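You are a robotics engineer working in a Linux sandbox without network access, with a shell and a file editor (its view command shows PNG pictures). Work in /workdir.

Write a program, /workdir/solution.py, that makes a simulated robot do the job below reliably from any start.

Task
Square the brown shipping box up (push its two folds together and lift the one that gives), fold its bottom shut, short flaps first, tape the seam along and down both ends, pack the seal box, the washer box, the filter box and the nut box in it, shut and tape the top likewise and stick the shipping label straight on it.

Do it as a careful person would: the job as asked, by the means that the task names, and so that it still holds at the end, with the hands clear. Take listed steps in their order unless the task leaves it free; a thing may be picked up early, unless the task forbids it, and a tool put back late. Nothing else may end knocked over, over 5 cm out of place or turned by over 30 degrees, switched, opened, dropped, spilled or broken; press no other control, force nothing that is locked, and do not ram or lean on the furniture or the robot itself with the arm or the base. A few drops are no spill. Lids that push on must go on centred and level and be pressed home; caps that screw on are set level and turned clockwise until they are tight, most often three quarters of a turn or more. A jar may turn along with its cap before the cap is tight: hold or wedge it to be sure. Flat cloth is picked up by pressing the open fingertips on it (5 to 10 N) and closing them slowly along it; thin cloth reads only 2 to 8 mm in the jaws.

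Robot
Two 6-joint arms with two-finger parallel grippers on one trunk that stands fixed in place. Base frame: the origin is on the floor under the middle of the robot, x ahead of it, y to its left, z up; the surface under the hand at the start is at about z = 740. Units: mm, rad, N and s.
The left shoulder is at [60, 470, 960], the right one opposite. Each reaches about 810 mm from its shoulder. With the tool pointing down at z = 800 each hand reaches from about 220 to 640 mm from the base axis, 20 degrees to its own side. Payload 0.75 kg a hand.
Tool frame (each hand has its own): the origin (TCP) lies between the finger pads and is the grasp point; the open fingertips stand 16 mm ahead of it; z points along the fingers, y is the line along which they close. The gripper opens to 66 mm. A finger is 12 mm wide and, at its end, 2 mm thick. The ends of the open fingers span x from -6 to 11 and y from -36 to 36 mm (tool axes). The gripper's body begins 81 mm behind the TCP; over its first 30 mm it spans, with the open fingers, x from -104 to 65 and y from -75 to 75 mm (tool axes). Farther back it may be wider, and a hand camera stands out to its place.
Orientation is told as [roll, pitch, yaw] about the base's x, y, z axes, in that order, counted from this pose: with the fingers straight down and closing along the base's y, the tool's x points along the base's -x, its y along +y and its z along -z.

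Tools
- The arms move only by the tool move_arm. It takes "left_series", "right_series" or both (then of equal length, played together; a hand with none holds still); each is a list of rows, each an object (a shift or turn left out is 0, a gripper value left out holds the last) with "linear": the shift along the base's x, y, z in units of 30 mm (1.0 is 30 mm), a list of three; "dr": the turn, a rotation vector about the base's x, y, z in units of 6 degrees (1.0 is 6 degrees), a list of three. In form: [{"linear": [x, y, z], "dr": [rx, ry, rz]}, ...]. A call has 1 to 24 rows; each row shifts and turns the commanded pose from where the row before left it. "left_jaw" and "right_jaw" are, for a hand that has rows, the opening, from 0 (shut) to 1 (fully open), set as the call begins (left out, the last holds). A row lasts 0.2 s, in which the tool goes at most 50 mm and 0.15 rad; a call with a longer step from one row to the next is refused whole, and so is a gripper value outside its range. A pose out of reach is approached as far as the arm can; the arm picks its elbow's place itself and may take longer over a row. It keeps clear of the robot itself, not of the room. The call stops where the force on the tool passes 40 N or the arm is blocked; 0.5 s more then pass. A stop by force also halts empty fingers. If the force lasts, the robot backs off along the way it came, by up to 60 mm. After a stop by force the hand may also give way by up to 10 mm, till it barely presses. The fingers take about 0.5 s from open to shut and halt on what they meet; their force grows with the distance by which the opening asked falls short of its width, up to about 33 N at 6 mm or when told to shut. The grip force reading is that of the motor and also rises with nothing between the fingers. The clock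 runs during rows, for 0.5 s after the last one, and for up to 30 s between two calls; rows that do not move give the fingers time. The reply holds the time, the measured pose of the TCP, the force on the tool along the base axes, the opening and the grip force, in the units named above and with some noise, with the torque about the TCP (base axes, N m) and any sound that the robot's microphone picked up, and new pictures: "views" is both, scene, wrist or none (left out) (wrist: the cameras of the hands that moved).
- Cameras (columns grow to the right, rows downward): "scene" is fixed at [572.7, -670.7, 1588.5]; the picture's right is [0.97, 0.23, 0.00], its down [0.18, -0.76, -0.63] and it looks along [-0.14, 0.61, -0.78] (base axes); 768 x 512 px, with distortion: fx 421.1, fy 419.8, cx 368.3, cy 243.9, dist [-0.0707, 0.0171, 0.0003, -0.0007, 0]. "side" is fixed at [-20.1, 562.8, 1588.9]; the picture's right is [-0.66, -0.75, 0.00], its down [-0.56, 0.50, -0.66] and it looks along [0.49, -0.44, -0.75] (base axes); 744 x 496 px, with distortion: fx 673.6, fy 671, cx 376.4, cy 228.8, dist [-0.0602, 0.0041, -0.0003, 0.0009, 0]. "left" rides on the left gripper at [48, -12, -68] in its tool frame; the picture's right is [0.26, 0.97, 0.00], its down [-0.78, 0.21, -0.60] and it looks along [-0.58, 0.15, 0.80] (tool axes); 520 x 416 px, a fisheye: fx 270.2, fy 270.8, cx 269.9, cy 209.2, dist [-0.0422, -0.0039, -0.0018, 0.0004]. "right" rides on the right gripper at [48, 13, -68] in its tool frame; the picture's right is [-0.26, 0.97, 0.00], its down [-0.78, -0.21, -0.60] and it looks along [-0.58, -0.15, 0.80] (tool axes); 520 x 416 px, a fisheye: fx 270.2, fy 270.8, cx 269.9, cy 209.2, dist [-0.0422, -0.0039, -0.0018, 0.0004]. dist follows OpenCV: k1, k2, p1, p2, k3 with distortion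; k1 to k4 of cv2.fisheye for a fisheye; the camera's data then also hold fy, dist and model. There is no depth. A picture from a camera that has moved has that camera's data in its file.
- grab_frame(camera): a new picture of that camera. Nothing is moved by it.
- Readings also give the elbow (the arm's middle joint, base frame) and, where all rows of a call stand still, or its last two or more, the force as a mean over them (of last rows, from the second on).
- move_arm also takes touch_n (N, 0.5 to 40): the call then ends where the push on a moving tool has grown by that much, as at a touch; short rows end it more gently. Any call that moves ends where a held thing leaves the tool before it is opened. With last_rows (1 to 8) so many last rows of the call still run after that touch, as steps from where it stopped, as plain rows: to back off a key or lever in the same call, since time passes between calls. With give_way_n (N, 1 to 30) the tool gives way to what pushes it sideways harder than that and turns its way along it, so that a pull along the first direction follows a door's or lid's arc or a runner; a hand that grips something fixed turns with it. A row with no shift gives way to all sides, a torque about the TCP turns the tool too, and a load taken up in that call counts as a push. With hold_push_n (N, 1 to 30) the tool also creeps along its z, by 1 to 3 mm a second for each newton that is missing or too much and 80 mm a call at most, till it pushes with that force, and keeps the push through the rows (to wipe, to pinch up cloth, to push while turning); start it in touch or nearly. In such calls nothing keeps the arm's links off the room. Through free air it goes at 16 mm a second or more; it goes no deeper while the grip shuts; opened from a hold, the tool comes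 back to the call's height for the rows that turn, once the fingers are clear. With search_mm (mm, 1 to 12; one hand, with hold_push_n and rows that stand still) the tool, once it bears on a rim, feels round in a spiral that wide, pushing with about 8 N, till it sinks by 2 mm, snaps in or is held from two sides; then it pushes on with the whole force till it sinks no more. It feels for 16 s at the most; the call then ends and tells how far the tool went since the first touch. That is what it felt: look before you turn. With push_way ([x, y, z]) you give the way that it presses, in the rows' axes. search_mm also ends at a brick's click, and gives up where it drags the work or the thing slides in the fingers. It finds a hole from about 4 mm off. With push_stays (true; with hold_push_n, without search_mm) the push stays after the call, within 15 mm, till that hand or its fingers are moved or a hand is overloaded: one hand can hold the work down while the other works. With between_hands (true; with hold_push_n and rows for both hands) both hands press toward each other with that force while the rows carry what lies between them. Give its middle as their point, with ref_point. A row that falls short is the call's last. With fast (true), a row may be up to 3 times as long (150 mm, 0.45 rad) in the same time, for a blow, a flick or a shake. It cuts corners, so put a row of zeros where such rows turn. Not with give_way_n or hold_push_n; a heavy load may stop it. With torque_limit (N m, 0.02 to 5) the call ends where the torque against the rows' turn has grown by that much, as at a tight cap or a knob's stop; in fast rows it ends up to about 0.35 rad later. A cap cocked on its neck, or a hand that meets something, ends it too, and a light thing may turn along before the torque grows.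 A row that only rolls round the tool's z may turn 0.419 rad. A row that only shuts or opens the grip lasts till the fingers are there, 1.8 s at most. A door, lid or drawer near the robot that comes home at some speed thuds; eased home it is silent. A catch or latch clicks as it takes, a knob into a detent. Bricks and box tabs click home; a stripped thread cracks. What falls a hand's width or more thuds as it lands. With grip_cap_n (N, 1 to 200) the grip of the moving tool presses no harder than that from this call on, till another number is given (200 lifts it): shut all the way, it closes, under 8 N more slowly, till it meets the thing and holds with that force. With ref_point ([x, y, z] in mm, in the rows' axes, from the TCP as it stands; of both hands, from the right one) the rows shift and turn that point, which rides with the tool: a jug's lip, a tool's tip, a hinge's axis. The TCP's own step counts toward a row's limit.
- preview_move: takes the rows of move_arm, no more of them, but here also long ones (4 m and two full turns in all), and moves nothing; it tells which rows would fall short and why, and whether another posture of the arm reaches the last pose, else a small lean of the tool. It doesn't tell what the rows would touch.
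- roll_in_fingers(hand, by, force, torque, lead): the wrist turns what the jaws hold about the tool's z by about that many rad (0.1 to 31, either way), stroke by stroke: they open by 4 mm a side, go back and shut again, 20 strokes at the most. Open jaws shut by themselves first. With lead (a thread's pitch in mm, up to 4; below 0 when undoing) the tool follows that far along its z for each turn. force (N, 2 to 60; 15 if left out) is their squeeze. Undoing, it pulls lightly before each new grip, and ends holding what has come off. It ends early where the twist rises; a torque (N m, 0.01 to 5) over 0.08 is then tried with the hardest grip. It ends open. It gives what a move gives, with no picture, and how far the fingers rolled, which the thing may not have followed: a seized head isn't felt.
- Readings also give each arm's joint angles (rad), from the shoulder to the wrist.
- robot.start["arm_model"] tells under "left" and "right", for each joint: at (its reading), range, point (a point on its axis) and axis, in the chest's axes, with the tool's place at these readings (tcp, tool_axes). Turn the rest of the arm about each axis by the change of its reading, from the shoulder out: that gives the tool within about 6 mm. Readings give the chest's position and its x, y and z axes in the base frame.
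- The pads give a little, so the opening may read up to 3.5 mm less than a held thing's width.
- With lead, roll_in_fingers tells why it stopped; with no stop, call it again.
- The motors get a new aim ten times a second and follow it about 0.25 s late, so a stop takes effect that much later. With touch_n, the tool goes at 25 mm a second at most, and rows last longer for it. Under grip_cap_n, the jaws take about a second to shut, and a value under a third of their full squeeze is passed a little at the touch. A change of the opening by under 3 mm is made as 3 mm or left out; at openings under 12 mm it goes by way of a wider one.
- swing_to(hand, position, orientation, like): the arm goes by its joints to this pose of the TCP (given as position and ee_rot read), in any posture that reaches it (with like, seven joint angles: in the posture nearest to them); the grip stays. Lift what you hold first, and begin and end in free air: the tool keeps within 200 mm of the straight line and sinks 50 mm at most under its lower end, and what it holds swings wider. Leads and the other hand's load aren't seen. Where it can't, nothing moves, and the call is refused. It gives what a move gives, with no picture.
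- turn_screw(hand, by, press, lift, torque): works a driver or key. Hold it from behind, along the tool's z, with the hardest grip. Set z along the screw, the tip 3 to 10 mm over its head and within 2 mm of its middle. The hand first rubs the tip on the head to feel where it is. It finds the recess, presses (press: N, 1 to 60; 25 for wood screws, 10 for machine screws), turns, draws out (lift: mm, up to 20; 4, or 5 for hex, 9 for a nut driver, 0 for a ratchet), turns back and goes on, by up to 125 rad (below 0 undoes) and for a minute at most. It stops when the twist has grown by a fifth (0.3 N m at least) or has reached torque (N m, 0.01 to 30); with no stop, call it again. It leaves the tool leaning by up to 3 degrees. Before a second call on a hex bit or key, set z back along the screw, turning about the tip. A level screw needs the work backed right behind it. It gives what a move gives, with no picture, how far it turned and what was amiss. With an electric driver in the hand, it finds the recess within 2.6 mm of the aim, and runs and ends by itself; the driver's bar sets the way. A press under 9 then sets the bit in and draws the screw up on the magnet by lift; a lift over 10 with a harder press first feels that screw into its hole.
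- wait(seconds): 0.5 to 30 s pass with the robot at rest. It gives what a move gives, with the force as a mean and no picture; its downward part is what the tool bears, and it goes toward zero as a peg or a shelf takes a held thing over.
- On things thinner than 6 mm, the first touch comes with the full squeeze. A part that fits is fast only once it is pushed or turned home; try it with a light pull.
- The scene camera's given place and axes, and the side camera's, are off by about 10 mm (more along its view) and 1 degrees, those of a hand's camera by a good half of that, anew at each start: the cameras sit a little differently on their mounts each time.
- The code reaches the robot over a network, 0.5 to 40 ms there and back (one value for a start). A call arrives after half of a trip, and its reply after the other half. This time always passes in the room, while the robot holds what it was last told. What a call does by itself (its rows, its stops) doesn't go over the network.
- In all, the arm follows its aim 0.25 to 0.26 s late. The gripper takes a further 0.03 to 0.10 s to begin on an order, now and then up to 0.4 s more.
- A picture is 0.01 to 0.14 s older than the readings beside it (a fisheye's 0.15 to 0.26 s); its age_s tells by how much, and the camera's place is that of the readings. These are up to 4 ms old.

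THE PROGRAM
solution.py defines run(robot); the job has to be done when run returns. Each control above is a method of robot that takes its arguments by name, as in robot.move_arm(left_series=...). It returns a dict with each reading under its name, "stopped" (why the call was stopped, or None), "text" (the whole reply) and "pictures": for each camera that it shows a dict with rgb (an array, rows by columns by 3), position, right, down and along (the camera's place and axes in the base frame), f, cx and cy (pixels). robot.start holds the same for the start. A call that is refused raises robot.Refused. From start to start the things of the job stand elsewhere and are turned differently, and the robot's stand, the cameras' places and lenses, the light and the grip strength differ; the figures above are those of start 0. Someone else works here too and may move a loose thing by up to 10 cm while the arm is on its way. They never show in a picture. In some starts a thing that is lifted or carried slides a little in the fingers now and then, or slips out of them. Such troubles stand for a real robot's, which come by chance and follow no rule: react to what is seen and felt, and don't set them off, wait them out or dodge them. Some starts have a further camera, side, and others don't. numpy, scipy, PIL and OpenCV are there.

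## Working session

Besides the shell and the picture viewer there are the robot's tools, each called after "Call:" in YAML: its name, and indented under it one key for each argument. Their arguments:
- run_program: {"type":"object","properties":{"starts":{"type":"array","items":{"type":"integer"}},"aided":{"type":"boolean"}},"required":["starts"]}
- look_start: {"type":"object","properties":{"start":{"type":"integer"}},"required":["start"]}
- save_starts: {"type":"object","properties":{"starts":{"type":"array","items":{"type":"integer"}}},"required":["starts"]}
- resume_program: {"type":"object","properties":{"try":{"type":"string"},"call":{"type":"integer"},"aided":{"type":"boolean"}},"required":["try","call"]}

Start 0 reads:
t: 0.0
left_position: [458.9, 344.4, 1009.4]
left_ee_rot: [0.009, 0.021, -0.002]
left_force: [0.3, 0.9, 0.3]
left_moment: [-0.05, -0.01, 0.01]
left_gripper_width: 66.0
left_grip_force: 0.0
left_joint angles: [0.305, 0.222, 0.0, 1.45, -0.002, 1.492, 0.302]
left_elbow: [177.9, 433.1, 1240.0]
right_position: [286.9, -27.5, 1046.3]
right_ee_rot: [-0.019, 0.01, 0.009]
right_force: [0.3, 0.7, 0.5]
right_moment: [-0.03, 0.02, -0.01]
right_gripper_width: 66.0
right_grip_force: 0.1
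right_joint angles: [1.098, 0.552, 0.0, 0.812, 0.002, 1.799, 1.087]
right_elbow: [155.0, -285.0, 1183.9]
chest position: [0.0, 0.1, 959.9]
chest axes: [[1.0, 0.0, 0.0], [0.0, 1.0, 0.0], [0.0, 0.0, 1.0]]
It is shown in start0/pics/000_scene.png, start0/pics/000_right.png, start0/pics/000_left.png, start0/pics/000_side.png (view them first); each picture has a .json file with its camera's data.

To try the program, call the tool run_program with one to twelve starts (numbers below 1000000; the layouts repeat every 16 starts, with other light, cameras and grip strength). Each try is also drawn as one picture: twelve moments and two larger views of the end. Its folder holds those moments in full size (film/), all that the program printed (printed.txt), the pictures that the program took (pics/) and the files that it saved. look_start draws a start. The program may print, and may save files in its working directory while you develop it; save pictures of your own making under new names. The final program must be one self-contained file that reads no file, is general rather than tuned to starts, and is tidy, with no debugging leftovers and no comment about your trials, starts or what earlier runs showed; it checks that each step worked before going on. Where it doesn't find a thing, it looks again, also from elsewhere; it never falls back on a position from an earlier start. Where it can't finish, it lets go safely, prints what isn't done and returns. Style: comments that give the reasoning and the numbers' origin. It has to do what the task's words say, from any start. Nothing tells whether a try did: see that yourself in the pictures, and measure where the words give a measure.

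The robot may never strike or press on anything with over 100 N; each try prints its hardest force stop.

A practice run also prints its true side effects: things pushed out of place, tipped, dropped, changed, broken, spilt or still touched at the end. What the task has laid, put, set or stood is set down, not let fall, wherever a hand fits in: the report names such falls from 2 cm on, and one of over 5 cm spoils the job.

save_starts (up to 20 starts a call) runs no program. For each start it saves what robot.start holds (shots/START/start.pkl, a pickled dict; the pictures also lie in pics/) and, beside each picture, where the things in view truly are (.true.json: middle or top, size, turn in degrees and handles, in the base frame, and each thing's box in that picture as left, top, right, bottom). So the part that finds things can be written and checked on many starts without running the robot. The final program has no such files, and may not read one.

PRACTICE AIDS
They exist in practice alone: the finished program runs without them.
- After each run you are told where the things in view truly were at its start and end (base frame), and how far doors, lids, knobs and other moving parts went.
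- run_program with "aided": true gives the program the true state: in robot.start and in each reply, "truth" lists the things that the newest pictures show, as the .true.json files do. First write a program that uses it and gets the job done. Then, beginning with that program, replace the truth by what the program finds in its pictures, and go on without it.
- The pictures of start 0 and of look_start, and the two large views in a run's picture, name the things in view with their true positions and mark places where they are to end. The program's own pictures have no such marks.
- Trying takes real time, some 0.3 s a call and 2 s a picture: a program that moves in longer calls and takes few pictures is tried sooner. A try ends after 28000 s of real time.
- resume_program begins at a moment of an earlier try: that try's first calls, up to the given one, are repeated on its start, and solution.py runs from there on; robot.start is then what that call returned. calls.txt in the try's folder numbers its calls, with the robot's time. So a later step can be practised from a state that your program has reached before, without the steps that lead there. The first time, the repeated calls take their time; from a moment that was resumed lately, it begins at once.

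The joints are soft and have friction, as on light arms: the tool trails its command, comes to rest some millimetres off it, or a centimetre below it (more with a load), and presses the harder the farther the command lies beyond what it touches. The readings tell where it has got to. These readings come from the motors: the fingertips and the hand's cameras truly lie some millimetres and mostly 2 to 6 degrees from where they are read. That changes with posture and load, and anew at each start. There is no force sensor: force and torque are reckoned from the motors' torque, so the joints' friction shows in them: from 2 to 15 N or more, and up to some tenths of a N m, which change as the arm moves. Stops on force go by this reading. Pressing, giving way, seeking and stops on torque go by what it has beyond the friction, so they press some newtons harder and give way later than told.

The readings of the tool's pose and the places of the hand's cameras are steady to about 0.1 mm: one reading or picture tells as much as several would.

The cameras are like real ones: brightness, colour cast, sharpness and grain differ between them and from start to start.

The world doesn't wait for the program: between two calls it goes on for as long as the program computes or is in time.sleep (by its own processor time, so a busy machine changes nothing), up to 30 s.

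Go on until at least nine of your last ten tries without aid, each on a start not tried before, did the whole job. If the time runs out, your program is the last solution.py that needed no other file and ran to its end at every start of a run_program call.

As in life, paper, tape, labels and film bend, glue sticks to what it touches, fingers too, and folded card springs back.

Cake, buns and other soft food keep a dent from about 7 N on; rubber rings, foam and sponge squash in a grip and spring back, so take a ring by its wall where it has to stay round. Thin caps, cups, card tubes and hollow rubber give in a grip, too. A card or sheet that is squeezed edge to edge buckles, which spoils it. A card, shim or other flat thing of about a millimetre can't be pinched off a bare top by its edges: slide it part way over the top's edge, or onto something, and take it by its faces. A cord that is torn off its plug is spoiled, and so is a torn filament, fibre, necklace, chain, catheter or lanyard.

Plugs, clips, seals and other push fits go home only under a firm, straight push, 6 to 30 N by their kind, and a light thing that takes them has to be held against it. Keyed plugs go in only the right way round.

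```bash
cd /workdir; ls -laR . | head -60; nproc; free -g; python3 -c "import numpy, scipy, cv2, PIL; print(numpy.__version__, scipy.__version__, cv2.__version__, PIL.__version__)"; python3 --version
```

```text
.:
total 16
drwxr-xr-x  4 agent agent 4096 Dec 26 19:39 .
drwxr-xr-x 22 root  root  4096 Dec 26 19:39 ..
drwxr-xr-x  2 agent agent 4096 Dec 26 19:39 pics
drwxr-xr-x  3 agent agent 4096 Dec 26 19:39 start0

./pics:
total 8
drwxr-xr-x 2 agent agent 4096 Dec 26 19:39 .
drwxr-xr-x 4 agent agent 4096 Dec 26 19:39 ..

./start0:
total 12
drwxr-xr-x 3 agent agent 4096 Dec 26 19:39 .
drwxr-xr-x 4 agent agent 4096 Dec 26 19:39 ..
drwxr-xr-x 2 agent agent 4096 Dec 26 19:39 pics

./start0/pics:
total 1652
drwxr-xr-x 2 agent agent   4096 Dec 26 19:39 .
drwxr-xr-x 3 agent agent   4096 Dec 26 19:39 ..
-rw-r--r-- 1 agent agent    272 Jan  1  1970 000_left.json
-rw-r--r-- 1 agent agent 337275 Jan  1  1970 000_left.png
-rw-r--r-- 1 agent agent    273 Jan  1  1970 000_right.json
-rw-r--r-- 1 agent agent 329761 Jan  1  1970 000_right.png
-rw-r--r-- 1 agent agent    275 Jan  1  1970 000_scene.json
-rw-r--r-- 1 agent agent 481844 Jan  1  1970 000_scene.png
-rw-r--r-- 1 agent agent    274 Jan  1  1970 000_side.json
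-rw-r--r-- 1 agent agent 510866 Jan  1  1970 000_side.png
2
               total        used        free      shared  buff/cache   available
Mem:               3           0           3           0           0           3
Swap:              0           0           0
2.3.5 1.16.1 4.12.0 12.3.0
Python 3.13.15
```

View /workdir/start0/pics/000_scene.png

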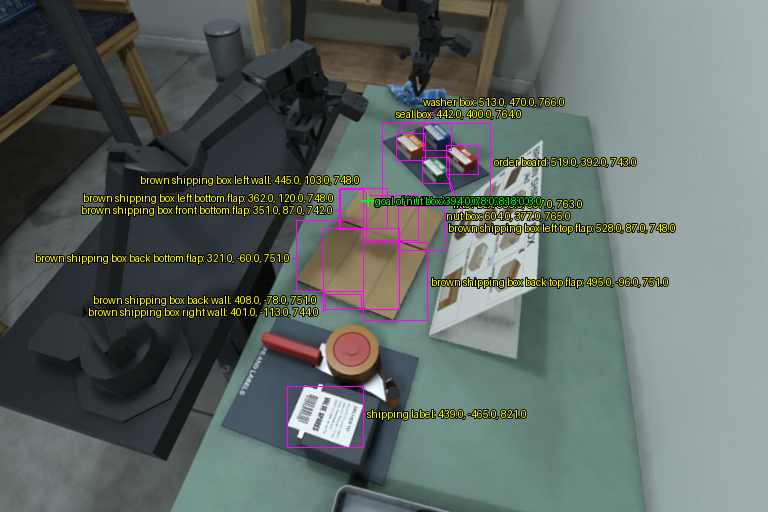

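View /workdir/start0/pics/000_side.png

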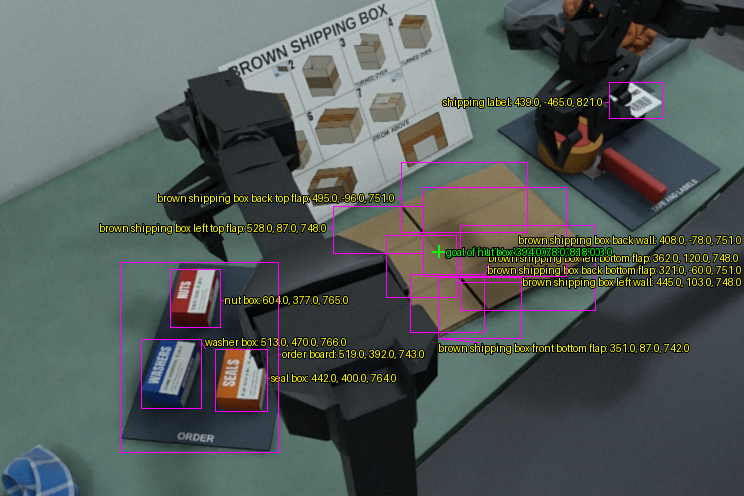

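View /workdir/start0/pics/000_left.png

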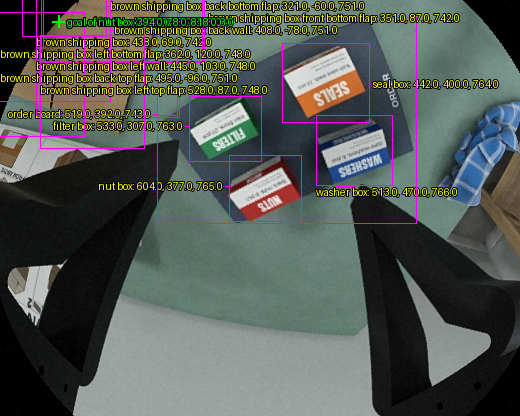

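View /workdir/start0/pics/000_right.png

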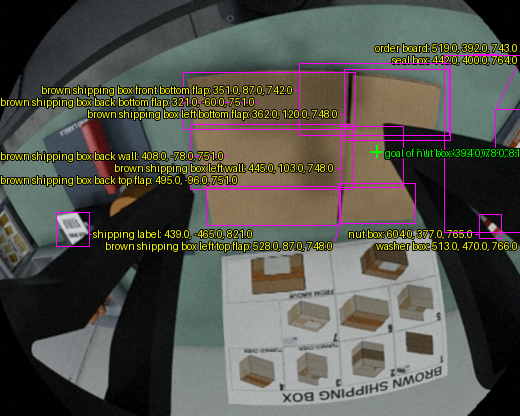

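Call:
save_starts:
  starts: [0,1,2,3,4,5,6,7,8,9,10,11,12,13,14,15]

```text
shots/0: start.pkl, pics/000_scene.true.json, pics/000_right.true.json, pics/000_left.true.json, pics/000_side.true.json
shots/1: start.pkl, pics/000_scene.true.json, pics/000_right.true.json, pics/000_left.true.json, pics/000_side.true.json
shots/2: start.pkl, pics/000_scene.true.json, pics/000_right.true.json, pics/000_left.true.json, pics/000_side.true.json
shots/3: start.pkl, pics/000_scene.true.json, pics/000_right.true.json, pics/000_left.true.json, pics/000_side.true.json
shots/4: start.pkl, pics/000_scene.true.json, pics/000_right.true.json, pics/000_left.true.json, pics/000_side.true.json
shots/5: start.pkl, pics/000_scene.true.json, pics/000_right.true.json, pics/000_left.true.json, pics/000_side.true.json
shots/6: start.pkl, pics/000_scene.true.json, pics/000_right.true.json, pics/000_left.true.json, pics/000_side.true.json
shots/7: start.pkl, pics/000_scene.true.json, pics/000_right.true.json, pics/000_left.true.json, pics/000_side.true.json
shots/8: start.pkl, pics/000_scene.true.json, pics/000_right.true.json, pics/000_left.true.json, pics/000_side.true.json
shots/9: start.pkl, pics/000_scene.true.json, pics/000_right.true.json, pics/000_left.true.json, pics/000_side.true.json
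shots/10: start.pkl, pics/000_scene.true.json, pics/000_right.true.json, pics/000_left.true.json, pics/000_side.true.json
shots/11: start.pkl, pics/000_scene.true.json, pics/000_right.true.json, pics/000_left.true.json, pics/000_side.true.json
shots/12: start.pkl, pics/000_scene.true.json, pics/000_right.true.json, pics/000_left.true.json, pics/000_side.true.json
shots/13: start.pkl, pics/000_scene.true.json, pics/000_right.true.json, pics/000_left.true.json, pics/000_side.true.json
shots/14: start.pkl, pics/000_scene.true.json, pics/000_right.true.json, pics/000_left.true.json, pics/000_side.true.json
shots/15: start.pkl, pics/000_scene.true.json, pics/000_right.true.json, pics/000_left.true.json, pics/000_side.true.json
```

```bash
cd /workdir; ls shots/0 shots/0/pics; python3 -c "
import json,pickle,pprint
import numpy as np
for c in ['scene','side','left','right']:
    d=json.load(open(f'shots/0/pics/000_{c}.true.json'))
    print(c)
    if c=='scene':
        for t in (d if isinstance(d,list) else d.items()): print(t)
s=pickle.load(open('shots/0/start.pkl','rb'))
for k,v in s.items():
    if k=='pictures':
        for c,p in v.items():
            print(c,{a:(b.shape if a=='rgb' else b) for a,b in p.items()})
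    else: print(k,v)
"
```

```text
shots/0:
pics
start.pkl

shots/0/pics:
000_left.json
000_left.png
000_left.true.json
000_right.json
000_right.png
000_right.true.json
000_scene.json
000_scene.png
000_scene.true.json
000_side.json
000_side.png
000_side.true.json
scene
('time_s', 0.0)
('things', [{'name': 'brown shipping box', 'centre': [438.0, 69.0, 742.0], 'size': [220.0, 101.0, 4.0], 'yaw': -101.0, 'tilt': 0, 'foot_top_z': [740.0, 743.0]}, {'name': 'seal box', 'centre': [442.0, 400.0, 764.0], 'size': [75.0, 56.0, 36.0], 'yaw': -44.0, 'tilt': 0, 'foot_top_z': [746.0, 782.0], 'box': [396, 133, 425, 160]}, {'name': 'brown shipping box inside', 'top': [394.0, 78.0, 818.0], 'size': [208.0, 138.0], 'yaw': -101.0}, {'name': 'washer box', 'centre': [513.0, 470.0, 766.0], 'size': [80.0, 50.0, 40.0], 'yaw': -49.0, 'tilt': 0, 'foot_top_z': [746.0, 786.0], 'box': [423, 123, 451, 150]}, {'name': 'filter box', 'centre': [533.0, 307.0, 763.0], 'size': [70.0, 45.0, 34.0], 'yaw': -47.0, 'tilt': 0, 'foot_top_z': [746.0, 780.0], 'box': [422, 157, 449, 183]}, {'name': 'nut box', 'centre': [604.0, 377.0, 765.0], 'size': [80.0, 52.0, 38.0], 'yaw': -43.0, 'tilt': 0, 'foot_top_z': [746.0, 784.0], 'box': [446, 145, 478, 174]}, {'name': 'shipping label', 'centre': [439.0, -465.0, 821.0], 'size': [76.0, 114.0, 0.0], 'yaw': -94.0, 'tilt': 0, 'foot_top_z': [820.0, 822.0], 'box': [287, 386, 363, 447]}, {'name': 'order board', 'centre': [519.0, 392.0, 743.0], 'size': [200.0, 300.0, 6.0], 'yaw': -136.0, 'tilt': 0, 'foot_top_z': [740.0, 746.0], 'box': [382, 123, 490, 198]}, {'name': 'brown shipping box back bottom flap', 'centre': [321.0, -60.0, 751.0], 'handles': [[285.0, -89.0, 751.0]], 'moves': 'turns', 'axis': [-0.2, -0.98, 0.0], 'pivot': [359.0, -68.0, 751.0], 'now': 0.0, 'shut_open': [90.0, 0.0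], 'box': [296, 220, 363, 291]}, {'name': 'brown shipping box back wall', 'centre': [408.0, -78.0, 751.0], 'moves': 'turns', 'axis': [-0.98, 0.2, 0.0], 'pivot': [386.0, -186.0, 749.0], 'now': 178.0, 'shut_open': [90.0, 0.0], 'box': [323, 228, 399, 309]}, {'name': 'brown shipping box front bottom flap', 'centre': [351.0, 87.0, 742.0], 'handles': [[329.0, 128.0, 742.0]], 'moves': 'turns', 'axis': [0.2, 0.98, 0.0], 'pivot': [388.0, 79.0, 742.0], 'now': 0.0, 'shut_open': [90.0, 0.0], 'box': [339, 189, 363, 229]}, {'name': 'brown shipping box right wall', 'centre': [401.0, -113.0, 744.0], 'moves': 'turns', 'axis': [-0.98, 0.2, 0.0], 'pivot': [416.0, -39.0, 743.0], 'now': 2.0, 'shut_open': [90.0, 0.0], 'box': [325, 294, 361, 309]}, {'name': 'brown shipping box left bottom flap', 'centre': [362.0, 120.0, 748.0], 'handles': [[328.0, 103.0, 749.0]], 'moves': 'turns', 'axis': [-0.2, -0.98, 0.03], 'pivot': [399.0, 113.0, 748.0], 'now': 0.0, 'shut_open': [90.0, 0.0], 'box': [340, 188, 387, 228]}, {'name': 'brown shipping box left wall', 'centre': [445.0, 103.0, 748.0], 'moves': 'turns', 'axis': [-0.98, 0.2, 0.0], 'pivot': [430.0, 30.0, 749.0], 'now': 2.0, 'shut_open': [90.0, 0.0], 'box': [366, 195, 418, 240]}, {'name': 'brown shipping box back top flap', 'centre': [495.0, -96.0, 751.0], 'handles': [[524.0, -101.0, 751.0]], 'moves': 'turns', 'axis': [0.2, 0.98, 0.0], 'pivot': [458.0, -88.0, 751.0], 'now': 0.0, 'shut_open': [90.0, 0.0], 'box': [363, 242, 427, 320]}, {'name': 'brown shipping box left top flap', 'centre': [528.0, 87.0, 748.0], 'handles': [[557.0, 81.0, 748.0]], 'moves': 'turns', 'axis': [0.2, 0.98, -0.03], 'pivot': [491.0, 94.0, 748.0], 'now': 0.0, 'shut_open': [90.0, 0.0], 'box': [398, 206, 444, 250]}])
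side
left
right
stopped None
text t: 0.0
left_position: [458.9, 344.4, 1009.4]
left_ee_rot: [0.009, 0.021, -0.002]
left_force: [0.3, 0.9, 0.3]
left_moment: [-0.05, -0.01, 0.01]
left_gripper_width: 66.0
left_grip_force: 0.0
left_joint angles: [0.305, 0.222, 0.0, 1.45, -0.002, 1.492, 0.302]
left_elbow: [177.9, 433.1, 1240.0]
right_position: [286.9, -27.5, 1046.3]
right_ee_rot: [-0.019, 0.01, 0.009]
right_force: [0.3, 0.7, 0.5]
right_moment: [-0.03, 0.02, -0.01]
right_gripper_width: 66.0
right_grip_force: 0.1
right_joint angles: [1.098, 0.552, 0.0, 0.812, 0.002, 1.799, 1.087]
right_elbow: [155.0, -285.0, 1183.9]
chest position: [0.0, 0.1, 959.9]
chest axes: [[1.0, 0.0, 0.0], [0.0, 1.0, 0.0], [0.0, 0.0, 1.0]]
t 0.0
left_position [458.9, 344.4, 1009.4]
left_ee_rot [0.009, 0.021, -0.002]
left_force [0.3, 0.9, 0.3]
left_moment [-0.05, -0.01, 0.01]
left_gripper_width 66.0
left_grip_force 0.0
left_joint angles [0.305, 0.222, 0.0, 1.45, -0.002, 1.492, 0.302]
left_elbow [177.9, 433.1, 1240.0]
right_position [286.9, -27.5, 1046.3]
right_ee_rot [-0.019, 0.01, 0.009]
right_force [0.3, 0.7, 0.5]
right_moment [-0.03, 0.02, -0.01]
right_gripper_width 66.0
right_grip_force 0.1
right_joint angles [1.098, 0.552, 0.0, 0.812, 0.002, 1.799, 1.087]
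right_elbow [155.0, -285.0, 1183.9]
chest position [0.0, 0.1, 959.9]
chest axes [[1.0, 0.0, 0.0], [0.0, 1.0, 0.0], [0.0, 0.0, 1.0]]
scene {'position': array([ 572.7, -670.7, 1588.5]), 'right': array([0.9733, 0.2294, 0.    ]), 'down': array([ 0.1783, -0.7563, -0.6294]), 'along': array([-0.1444,  0.6126, -0.7771]), 'f': 421.1, 'cx': 368.3, 'cy': 243.9, 'fy': 419.8, 'dist': array([-0.0707,  0.0171,  0.0003, -0.0007,  0.    ]), 'model': 'radial', 'age_s': 0.024, 'rgb': (512, 768, 3)}
right {'position': array([ 240. ,  -14. , 1115.2]), 'right': array([ 0.2484,  0.9684, -0.022 ]), 'down': array([ 0.7846, -0.1879,  0.591 ]), 'along': array([ 0.5681, -0.164 , -0.8064]), 'f': 270.2, 'cx': 269.9, 'cy': 209.2, 'fy': 270.8, 'dist': array([-0.0422, -0.0039, -0.0018,  0.0004]), 'model': 'fisheye', 'age_s': 0.173, 'rgb': (416, 520, 3)}
left {'position': array([ 414.3,  331.9, 1078.5]), 'right': array([-0.2522,  0.9676,  0.0125]), 'down': array([0.79  , 0.1985, 0.5802]), 'along': array([ 0.5588,  0.1563, -0.8144]), 'f': 270.2, 'cx': 269.9, 'cy': 209.2, 'fy': 270.8, 'dist': array([-0.0422, -0.0039, -0.0018,  0.0004]), 'model': 'fisheye', 'age_s': 0.221, 'rgb': (416, 520, 3)}
side {'position': array([ -20.1,  562.8, 1588.9]), 'right': array([-0.6606, -0.7508,  0.    ]), 'down': array([-0.5648,  0.497 , -0.6588]), 'along': array([ 0.4946, -0.4352, -0.7523]), 'f': 673.6, 'cx': 376.4, 'cy': 228.8, 'fy': 671.0, 'dist': array([-0.0602,  0.0041, -0.0003,  0.0009,  0.    ]), 'model': 'radial', 'age_s': 0.02, 'rgb': (496, 744, 3)}
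arm_model {'left': {'at': [0.30561, 0.22166, 0.0, 1.45124, -0.00122, 1.49156, 0.30247], 'range': [[-3.05433, 3.05433], [-1.81514, 1.22173], [0.0, 0.0], [0.03491, 3.10669], [-3.05433, 3.05433], [-1.8326, 2.19911], [-3.05433, 3.05433]], 'point': [[60.0, 470.0, -48.0], [60.0, 470.0, 0.0], [60.0, 470.0, 0.0], [178.3, 432.7, 279.6], [368.0, 372.8, 259.2], [462.9, 342.9, 249.0], [460.7, 343.7, 144.3]], 'axis': [[0.0, 0.0, -1.0], [0.3009, 0.9536, 0.0], [0.0, 0.0, 0.0], [0.3009, 0.9536, 0.0], [-0.9487, 0.2994, 0.1019], [0.301, 0.9536, 0.0013], [0.0213, -0.0081, 0.9997]], 'slides': [False, False, False, False, False, False, False], 'tcp': [458.7, 344.5, 49.3], 'tool_axes': [[-0.9998, 0.0025, 0.0205], [0.0027, 1.0, 0.008], [-0.0205, 0.0081, -0.9998]]}, 'right': {'at': [1.09694, 0.55135, 0.0, 0.8121, 0.00122, 1.79978, 1.08734], 'range': [[-3.05433, 3.05433], [-1.81514, 1.22173], [0.0, 0.0], [0.03491, 3.10669], [-3.05433, 3.05433], [-1.8326, 2.19911], [-3.05433, 3.05433]], 'point': [[60.0, -470.0, -48.1], [60.0, -470.0, 0.0], [60.0, -470.0, 0.0], [154.8, -285.0, 224.4], [244.1, -110.9, 265.5], [288.8, -23.8, 286.1], [287.6, -25.8, 181.4]], 'axis': [[0.0, 0.0, 1.0], [-0.8898, 0.4563, 0.0], [0.0, 0.0, 0.0], [-0.8898, 0.4563, 0.0], [0.4465, 0.8708, 0.2059], [-0.89, 0.456, 0.0012], [-0.0109, -0.0187, -0.9998]], 'slides': [False, False, False, False, False, False, False], 'tcp': [286.7, -27.5, 86.4], 'tool_axes': [[-0.9999, -0.009, 0.0103], [-0.0092, 0.9998, -0.0186], [-0.0101, -0.0187, -0.9998]]}}
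```

```bash
cd /workdir; mkdir -p tmp; cat > tools.py <<'EOF'
import json,pickle,sys
import numpy as np, cv2
def load(n): return pickle.load(open(f'/workdir/shots/{n}/start.pkl','rb'))
def truth(n):
    out={}
    import glob
    for f in glob.glob(f'/workdir/shots/{n}/pics/*.true.json'):
        for t in json.load(open(f))['things']: out.setdefault(t['name'],t)
    return out
def montage(ims,cols,scale=1.0):
    h=max(i.shape[0] for i in ims); w=max(i.shape[1] for i in ims)
    rows=(len(ims)+cols-1)//cols
    M=np.zeros((rows*h,cols*w,3),np.uint8)
    for k,i in enumerate(ims):
        M[(k//cols)*h:(k//cols)*h+i.shape[0],(k%cols)*w:(k%cols)*w+i.shape[1]]=i
    if scale!=1: M=cv2.resize(M,None,fx=scale,fy=scale,interpolation=cv2.INTER_AREA if scale<1 else cv2.INTER_CUBIC)
    return M
def save(p,rgb): cv2.imwrite(p,rgb[...,::-1])
EOF
python3 -c "
from tools import *
for n in range(16):
    s=load(n);T=truth(n)
    print(n,list(s['pictures']),s['chest position'],s['left_position'],s['right_position'], s['pictures']['scene']['position'])
    for k in T:
        if 'size' in T[k]: print('    ',k,T[k].get('centre',T[k].get('top')),T[k]['size'],T[k]['yaw'])
for g in range(2):
    save(f'tmp/m{g}.png',montage([load(n)['pictures']['scene']['rgb'] for n in range(g*8,g*8+8)],3,0.85))
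"
```

```text
0 ['scene', 'right', 'left', 'side'] [0.0, 0.1, 959.9] [458.9, 344.4, 1009.4] [286.9, -27.5, 1046.3] [ 572.7 -670.7 1588.5]
     brown shipping box [438.0, 69.0, 742.0] [220.0, 101.0, 4.0] -101.0
     seal box [442.0, 400.0, 764.0] [75.0, 56.0, 36.0] -44.0
     brown shipping box inside [394.0, 78.0, 818.0] [208.0, 138.0] -101.0
     washer box [513.0, 470.0, 766.0] [80.0, 50.0, 40.0] -49.0
     filter box [533.0, 307.0, 763.0] [70.0, 45.0, 34.0] -47.0
     nut box [604.0, 377.0, 765.0] [80.0, 52.0, 38.0] -43.0
     shipping label [439.0, -465.0, 821.0] [76.0, 114.0, 0.0] -94.0
     order board [519.0, 392.0, 743.0] [200.0, 300.0, 6.0] -136.0
1 ['scene', 'right', 'left', 'side'] [0.1, -0.1, 959.8] [421.3, 340.1, 1006.3] [277.6, -78.8, 1063.9] [ 830.6  651.2 1364.2]
     brown shipping box [388.0, 7.0, 742.0] [220.0, 101.0, 4.0] -77.0
     seal box [445.0, 306.0, 764.0] [75.0, 56.0, 36.0] -10.0
     brown shipping box inside [344.0, -4.0, 818.0] [208.0, 138.0] -77.0
     washer box [465.0, 404.0, 766.0] [80.0, 50.0, 40.0] -15.0
     filter box [572.0, 279.0, 763.0] [70.0, 45.0, 34.0] -13.0
     nut box [593.0, 377.0, 765.0] [80.0, 52.0, 38.0] -9.0
     shipping label [464.0, -464.0, 821.0] [76.0, 114.0, 0.0] -89.0
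     order board [514.0, 342.0, 743.0] [200.0, 300.0, 6.0] -102.0
2 ['scene', 'right', 'left', 'side'] [-0.1, -0.1, 959.9] [319.9, 720.9, 973.9] [383.8, -162.6, 984.9] [-128.7  565.7 1756.9]
     brown shipping box [431.0, -61.0, 742.0] [220.0, 101.0, 4.0] -94.0
     seal box [535.0, 318.0, 764.0] [75.0, 56.0, 36.0] -86.0
     brown shipping box inside [387.0, -59.0, 818.0] [208.0, 138.0] -94.0
     washer box [635.0, 322.0, 766.0] [80.0, 50.0, 40.0] -91.0
     filter box [539.0, 188.0, 763.0] [70.0, 45.0, 34.0] -89.0
     nut box [639.0, 192.0, 765.0] [80.0, 52.0, 38.0] -85.0
     shipping label [487.0, -555.0, 821.0] [76.0, 114.0, 0.0] -87.0
3 ['scene', 'right', 'left', 'side'] [0.1, 0.0, 960.0] [416.5, 349.1, 1029.8] [348.9, -35.2, 952.2] [ 842.4  670.7 1455. ]
     brown shipping box [445.0, 50.0, 742.0] [220.0, 101.0, 4.0] -110.0
     seal box [622.0, 430.0, 764.0] [75.0, 56.0, 36.0] 164.0
     brown shipping box inside [403.0, 65.0, 818.0] [208.0, 138.0] -110.0
     washer box [592.0, 334.0, 766.0] [80.0, 50.0, 40.0] 159.0
     filter box [499.0, 470.0, 763.0] [70.0, 45.0, 34.0] 161.0
     nut box [468.0, 375.0, 765.0] [80.0, 52.0, 38.0] 165.0
     shipping label [482.0, -448.0, 821.0] [76.0, 114.0, 0.0] -96.0
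4 ['scene', 'right', 'left', 'side'] [0.0, 0.1, 959.9] [382.7, 359.7, 1057.0] [345.7, -61.1, 983.8] [ -50.3  691.8 1958.4]
     brown shipping box [410.0, 50.0, 742.0] [220.0, 101.0, 4.0] -90.0
     seal box [631.0, 421.0, 764.0] [75.0, 56.0, 36.0] 150.0
     brown shipping box inside [365.0, 50.0, 818.0] [208.0, 138.0] -90.0
     washer box [579.0, 336.0, 766.0] [80.0, 50.0, 40.0] 145.0
     filter box [521.0, 489.0, 763.0] [70.0, 45.0, 34.0] 147.0
     nut box [468.0, 405.0, 765.0] [80.0, 52.0, 38.0] 151.0
     shipping label [450.0, -450.0, 821.0] [76.0, 114.0, 0.0] -90.0
     red tape gun [410.0, -315.0, 775.0] [307.0, 125.0, 58.0] 0.0
5 ['scene', 'right', 'left', 'side'] [-0.1, -0.0, 960.1] [373.4, 271.8, 1084.8] [283.2, -53.1, 1055.7] [ 103.6 -973.2 1805.2]
     brown shipping box [500.0, 33.0, 742.0] [220.0, 101.0, 4.0] -88.0
     seal box [603.0, 293.0, 764.0] [75.0, 56.0, 36.0] 103.0
     brown shipping box inside [455.0, 32.0, 818.0] [208.0, 138.0] -88.0
     washer box [504.0, 275.0, 766.0] [80.0, 50.0, 40.0] 98.0
     filter box [578.0, 421.0, 763.0] [70.0, 45.0, 34.0] 100.0
     nut box [480.0, 403.0, 765.0] [80.0, 52.0, 38.0] 104.0
     shipping label [486.0, -518.0, 821.0] [76.0, 114.0, 0.0] -92.0
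     order board [542.0, 343.0, 743.0] [200.0, 300.0, 6.0] 11.0
6 ['scene', 'right', 'left', 'side'] [0.1, -0.0, 960.0] [173.8, 809.8, 1014.7] [351.2, 10.9, 953.5] [  32.3  738.6 1792.7]
     brown shipping box [422.0, 221.0, 742.0] [220.0, 101.0, 4.0] -107.0
     seal box [540.0, 552.0, 764.0] [75.0, 56.0, 36.0] -175.0
     brown shipping box inside [379.0, 234.0, 818.0] [208.0, 138.0] -107.0
     washer box [544.0, 452.0, 766.0] [80.0, 50.0, 40.0] 180.0
     filter box [410.0, 546.0, 763.0] [70.0, 45.0, 34.0] -178.0
     nut box [415.0, 446.0, 765.0] [80.0, 52.0, 38.0] -174.0
     shipping label [475.0, -368.0, 821.0] [76.0, 114.0, 0.0] -90.0
     red tape gun [436.0, -233.0, 775.0] [307.0, 125.0, 58.0] 0.0
7 ['scene', 'right', 'left', 'side'] [0.1, -0.1, 960.1] [341.2, 415.0, 1004.9] [284.8, 26.4, 952.3] [ 393.3  971.8 1379.6]
     brown shipping box [420.0, 195.0, 742.0] [220.0, 101.0, 4.0] -105.0
     seal box [434.0, 447.0, 764.0] [75.0, 56.0, 36.0] 92.0
     brown shipping box inside [377.0, 206.0, 818.0] [208.0, 138.0] -105.0
     washer box [334.0, 447.0, 766.0] [80.0, 50.0, 40.0] 87.0
     filter box [434.0, 577.0, 763.0] [70.0, 45.0, 34.0] 89.0
     nut box [334.0, 577.0, 765.0] [80.0, 52.0, 38.0] 93.0
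     shipping label [459.0, -371.0, 821.0] [76.0, 114.0, 0.0] -88.0
     order board [384.0, 507.0, 743.0] [200.0, 300.0, 6.0] 0.0
     red tape gun [415.0, -237.0, 775.0] [307.0, 125.0, 58.0] 2.0
8 ['scene', 'right', 'left', 'side'] [0.2, -0.0, 960.0] [367.8, 271.7, 1073.3] [349.0, -40.7, 1013.5] [  96.8 -776.2 1914.2]
     brown shipping box [499.0, 9.0, 742.0] [220.0, 101.0, 4.0] -95.0
     seal box [633.0, 361.0, 764.0] [75.0, 56.0, 36.0] 133.0
     brown shipping box inside [455.0, 12.0, 818.0] [208.0, 138.0] -95.0
     washer box [557.0, 296.0, 766.0] [80.0, 50.0, 40.0] 128.0
     filter box [548.0, 460.0, 763.0] [70.0, 45.0, 34.0] 130.0
     nut box [472.0, 394.0, 765.0] [80.0, 52.0, 38.0] 134.0
     shipping label [543.0, -457.0, 821.0] [76.0, 114.0, 0.0] -87.0
9 ['scene', 'right', 'left', 'side'] [0.0, -0.2, 960.0] [362.9, 208.3, 1051.3] [343.4, -77.3, 997.3] [ 158.7 -808.  1451. ]
     brown shipping box [447.0, 26.0, 742.0] [220.0, 101.0, 4.0] -81.0
     seal box [623.0, 387.0, 764.0] [75.0, 56.0, 36.0] -154.0
     brown shipping box inside [403.0, 19.0, 818.0] [208.0, 138.0] -81.0
     washer box [664.0, 296.0, 766.0] [80.0, 50.0, 40.0] -159.0
     filter box [504.0, 334.0, 763.0] [70.0, 45.0, 34.0] -157.0
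     nut box [545.0, 242.0, 765.0] [80.0, 52.0, 38.0] -153.0
     shipping label [488.0, -503.0, 821.0] [76.0, 114.0, 0.0] -93.0
10 ['scene', 'right', 'left', 'side'] [0.1, 0.1, 960.1] [380.8, 269.4, 1046.9] [282.5, -59.0, 1050.9] [ 869.9 -707.6 1511.8]
     brown shipping box [427.0, 35.0, 742.0] [220.0, 101.0, 4.0] -90.0
     seal box [672.0, 292.0, 764.0] [75.0, 56.0, 36.0] 104.0
     brown shipping box inside [383.0, 35.0, 818.0] [208.0, 138.0] -90.0
     washer box [575.0, 271.0, 766.0] [80.0, 50.0, 40.0] 99.0
     filter box [644.0, 419.0, 763.0] [70.0, 45.0, 34.0] 101.0
     nut box [547.0, 398.0, 765.0] [80.0, 52.0, 38.0] 105.0
     shipping label [485.0, -515.0, 821.0] [76.0, 114.0, 0.0] -88.0
11 ['scene', 'right', 'left', 'side'] [-0.0, 0.2, 960.0] [362.5, 408.3, 1019.2] [349.2, -28.8, 952.4] [-294.8  632.7 1825.3]
     brown shipping box [429.0, 104.0, 742.0] [220.0, 101.0, 4.0] -94.0
     seal box [567.0, 466.0, 764.0] [75.0, 56.0, 36.0] 180.0
     brown shipping box inside [385.0, 107.0, 818.0] [208.0, 138.0] -94.0
     washer box [563.0, 366.0, 766.0] [80.0, 50.0, 40.0] 175.0
     filter box [437.0, 471.0, 763.0] [70.0, 45.0, 34.0] 177.0
     nut box [433.0, 371.0, 765.0] [80.0, 52.0, 38.0] -179.0
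     shipping label [499.0, -413.0, 821.0] [76.0, 114.0, 0.0] -86.0
     order board [505.0, 418.0, 743.0] [200.0, 300.0, 6.0] 88.0
12 ['scene', 'right', 'left', 'side'] [-0.0, 0.1, 960.0] [366.8, 275.6, 1068.9] [350.1, -22.8, 973.8] [-298.1 -751.1 2262.6]
     brown shipping box [402.0, 85.0, 742.0] [220.0, 101.0, 4.0] -107.0
     seal box [556.0, 424.0, 764.0] [75.0, 56.0, 36.0] -174.0
     brown shipping box inside [359.0, 98.0, 818.0] [208.0, 138.0] -107.0
     washer box [564.0, 324.0, 766.0] [80.0, 50.0, 40.0] -179.0
     filter box [427.0, 415.0, 763.0] [70.0, 45.0, 34.0] -177.0
     nut box [434.0, 315.0, 765.0] [80.0, 52.0, 38.0] -173.0
     shipping label [450.0, -400.0, 821.0] [76.0, 114.0, 0.0] -90.0
     red tape gun [410.0, -265.0, 775.0] [307.0, 125.0, 58.0] 0.0
13 ['scene', 'right', 'left', 'side'] [0.1, -0.1, 960.2] [372.7, 324.3, 1030.9] [282.5, -57.6, 1078.1] [  49.9 -692.7 1536.4]
     brown shipping box [473.0, 56.0, 742.0] [220.0, 101.0, 4.0] -108.0
     seal box [405.0, 257.0, 764.0] [75.0, 56.0, 36.0] 10.0
     brown shipping box inside [430.0, 70.0, 818.0] [208.0, 138.0] -108.0
     washer box [391.0, 356.0, 766.0] [80.0, 50.0, 40.0] 5.0
     filter box [534.0, 276.0, 763.0] [70.0, 45.0, 34.0] 7.0
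     nut box [520.0, 375.0, 765.0] [80.0, 52.0, 38.0] 11.0
     shipping label [503.0, -499.0, 821.0] [76.0, 114.0, 0.0] -86.0
     order board [458.0, 315.0, 743.0] [200.0, 300.0, 6.0] -82.0
14 ['scene', 'right', 'left', 'side'] [0.1, -0.1, 959.9] [294.8, 345.3, 1034.5] [350.2, -19.0, 952.3] [ 862.7  671.5 1402. ]
     brown shipping box [410.0, 100.0, 742.0] [220.0, 101.0, 4.0] -90.0
     seal box [412.0, 472.0, 764.0] [75.0, 56.0, 36.0] -116.0
     brown shipping box inside [365.0, 100.0, 818.0] [208.0, 138.0] -90.0
     washer box [500.0, 424.0, 766.0] [80.0, 50.0, 40.0] -121.0
     filter box [351.0, 357.0, 763.0] [70.0, 45.0, 34.0] -119.0
     nut box [439.0, 310.0, 765.0] [80.0, 52.0, 38.0] -115.0
     shipping label [450.0, -400.0, 821.0] [76.0, 114.0, 0.0] -90.0
     red tape gun [411.0, -265.0, 775.0] [307.0, 125.0, 58.0] 0.0
15 ['scene', 'right', 'left', 'side'] [-0.1, 0.0, 959.9] [309.9, 729.7, 944.9] [333.4, -116.2, 1051.3] [-161.5  978.  1891. ]
     brown shipping box [489.0, -34.0, 742.0] [220.0, 101.0, 4.0] -106.0
     seal box [621.0, 311.0, 764.0] [75.0, 56.0, 36.0] -173.0
     brown shipping box inside [446.0, -22.0, 818.0] [208.0, 138.0] -106.0
     washer box [629.0, 211.0, 766.0] [80.0, 50.0, 40.0] -178.0
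     filter box [491.0, 300.0, 763.0] [70.0, 45.0, 34.0] -176.0
     nut box [499.0, 200.0, 765.0] [80.0, 52.0, 38.0] -172.0
     shipping label [486.0, -560.0, 821.0] [76.0, 114.0, 0.0] -93.0
```

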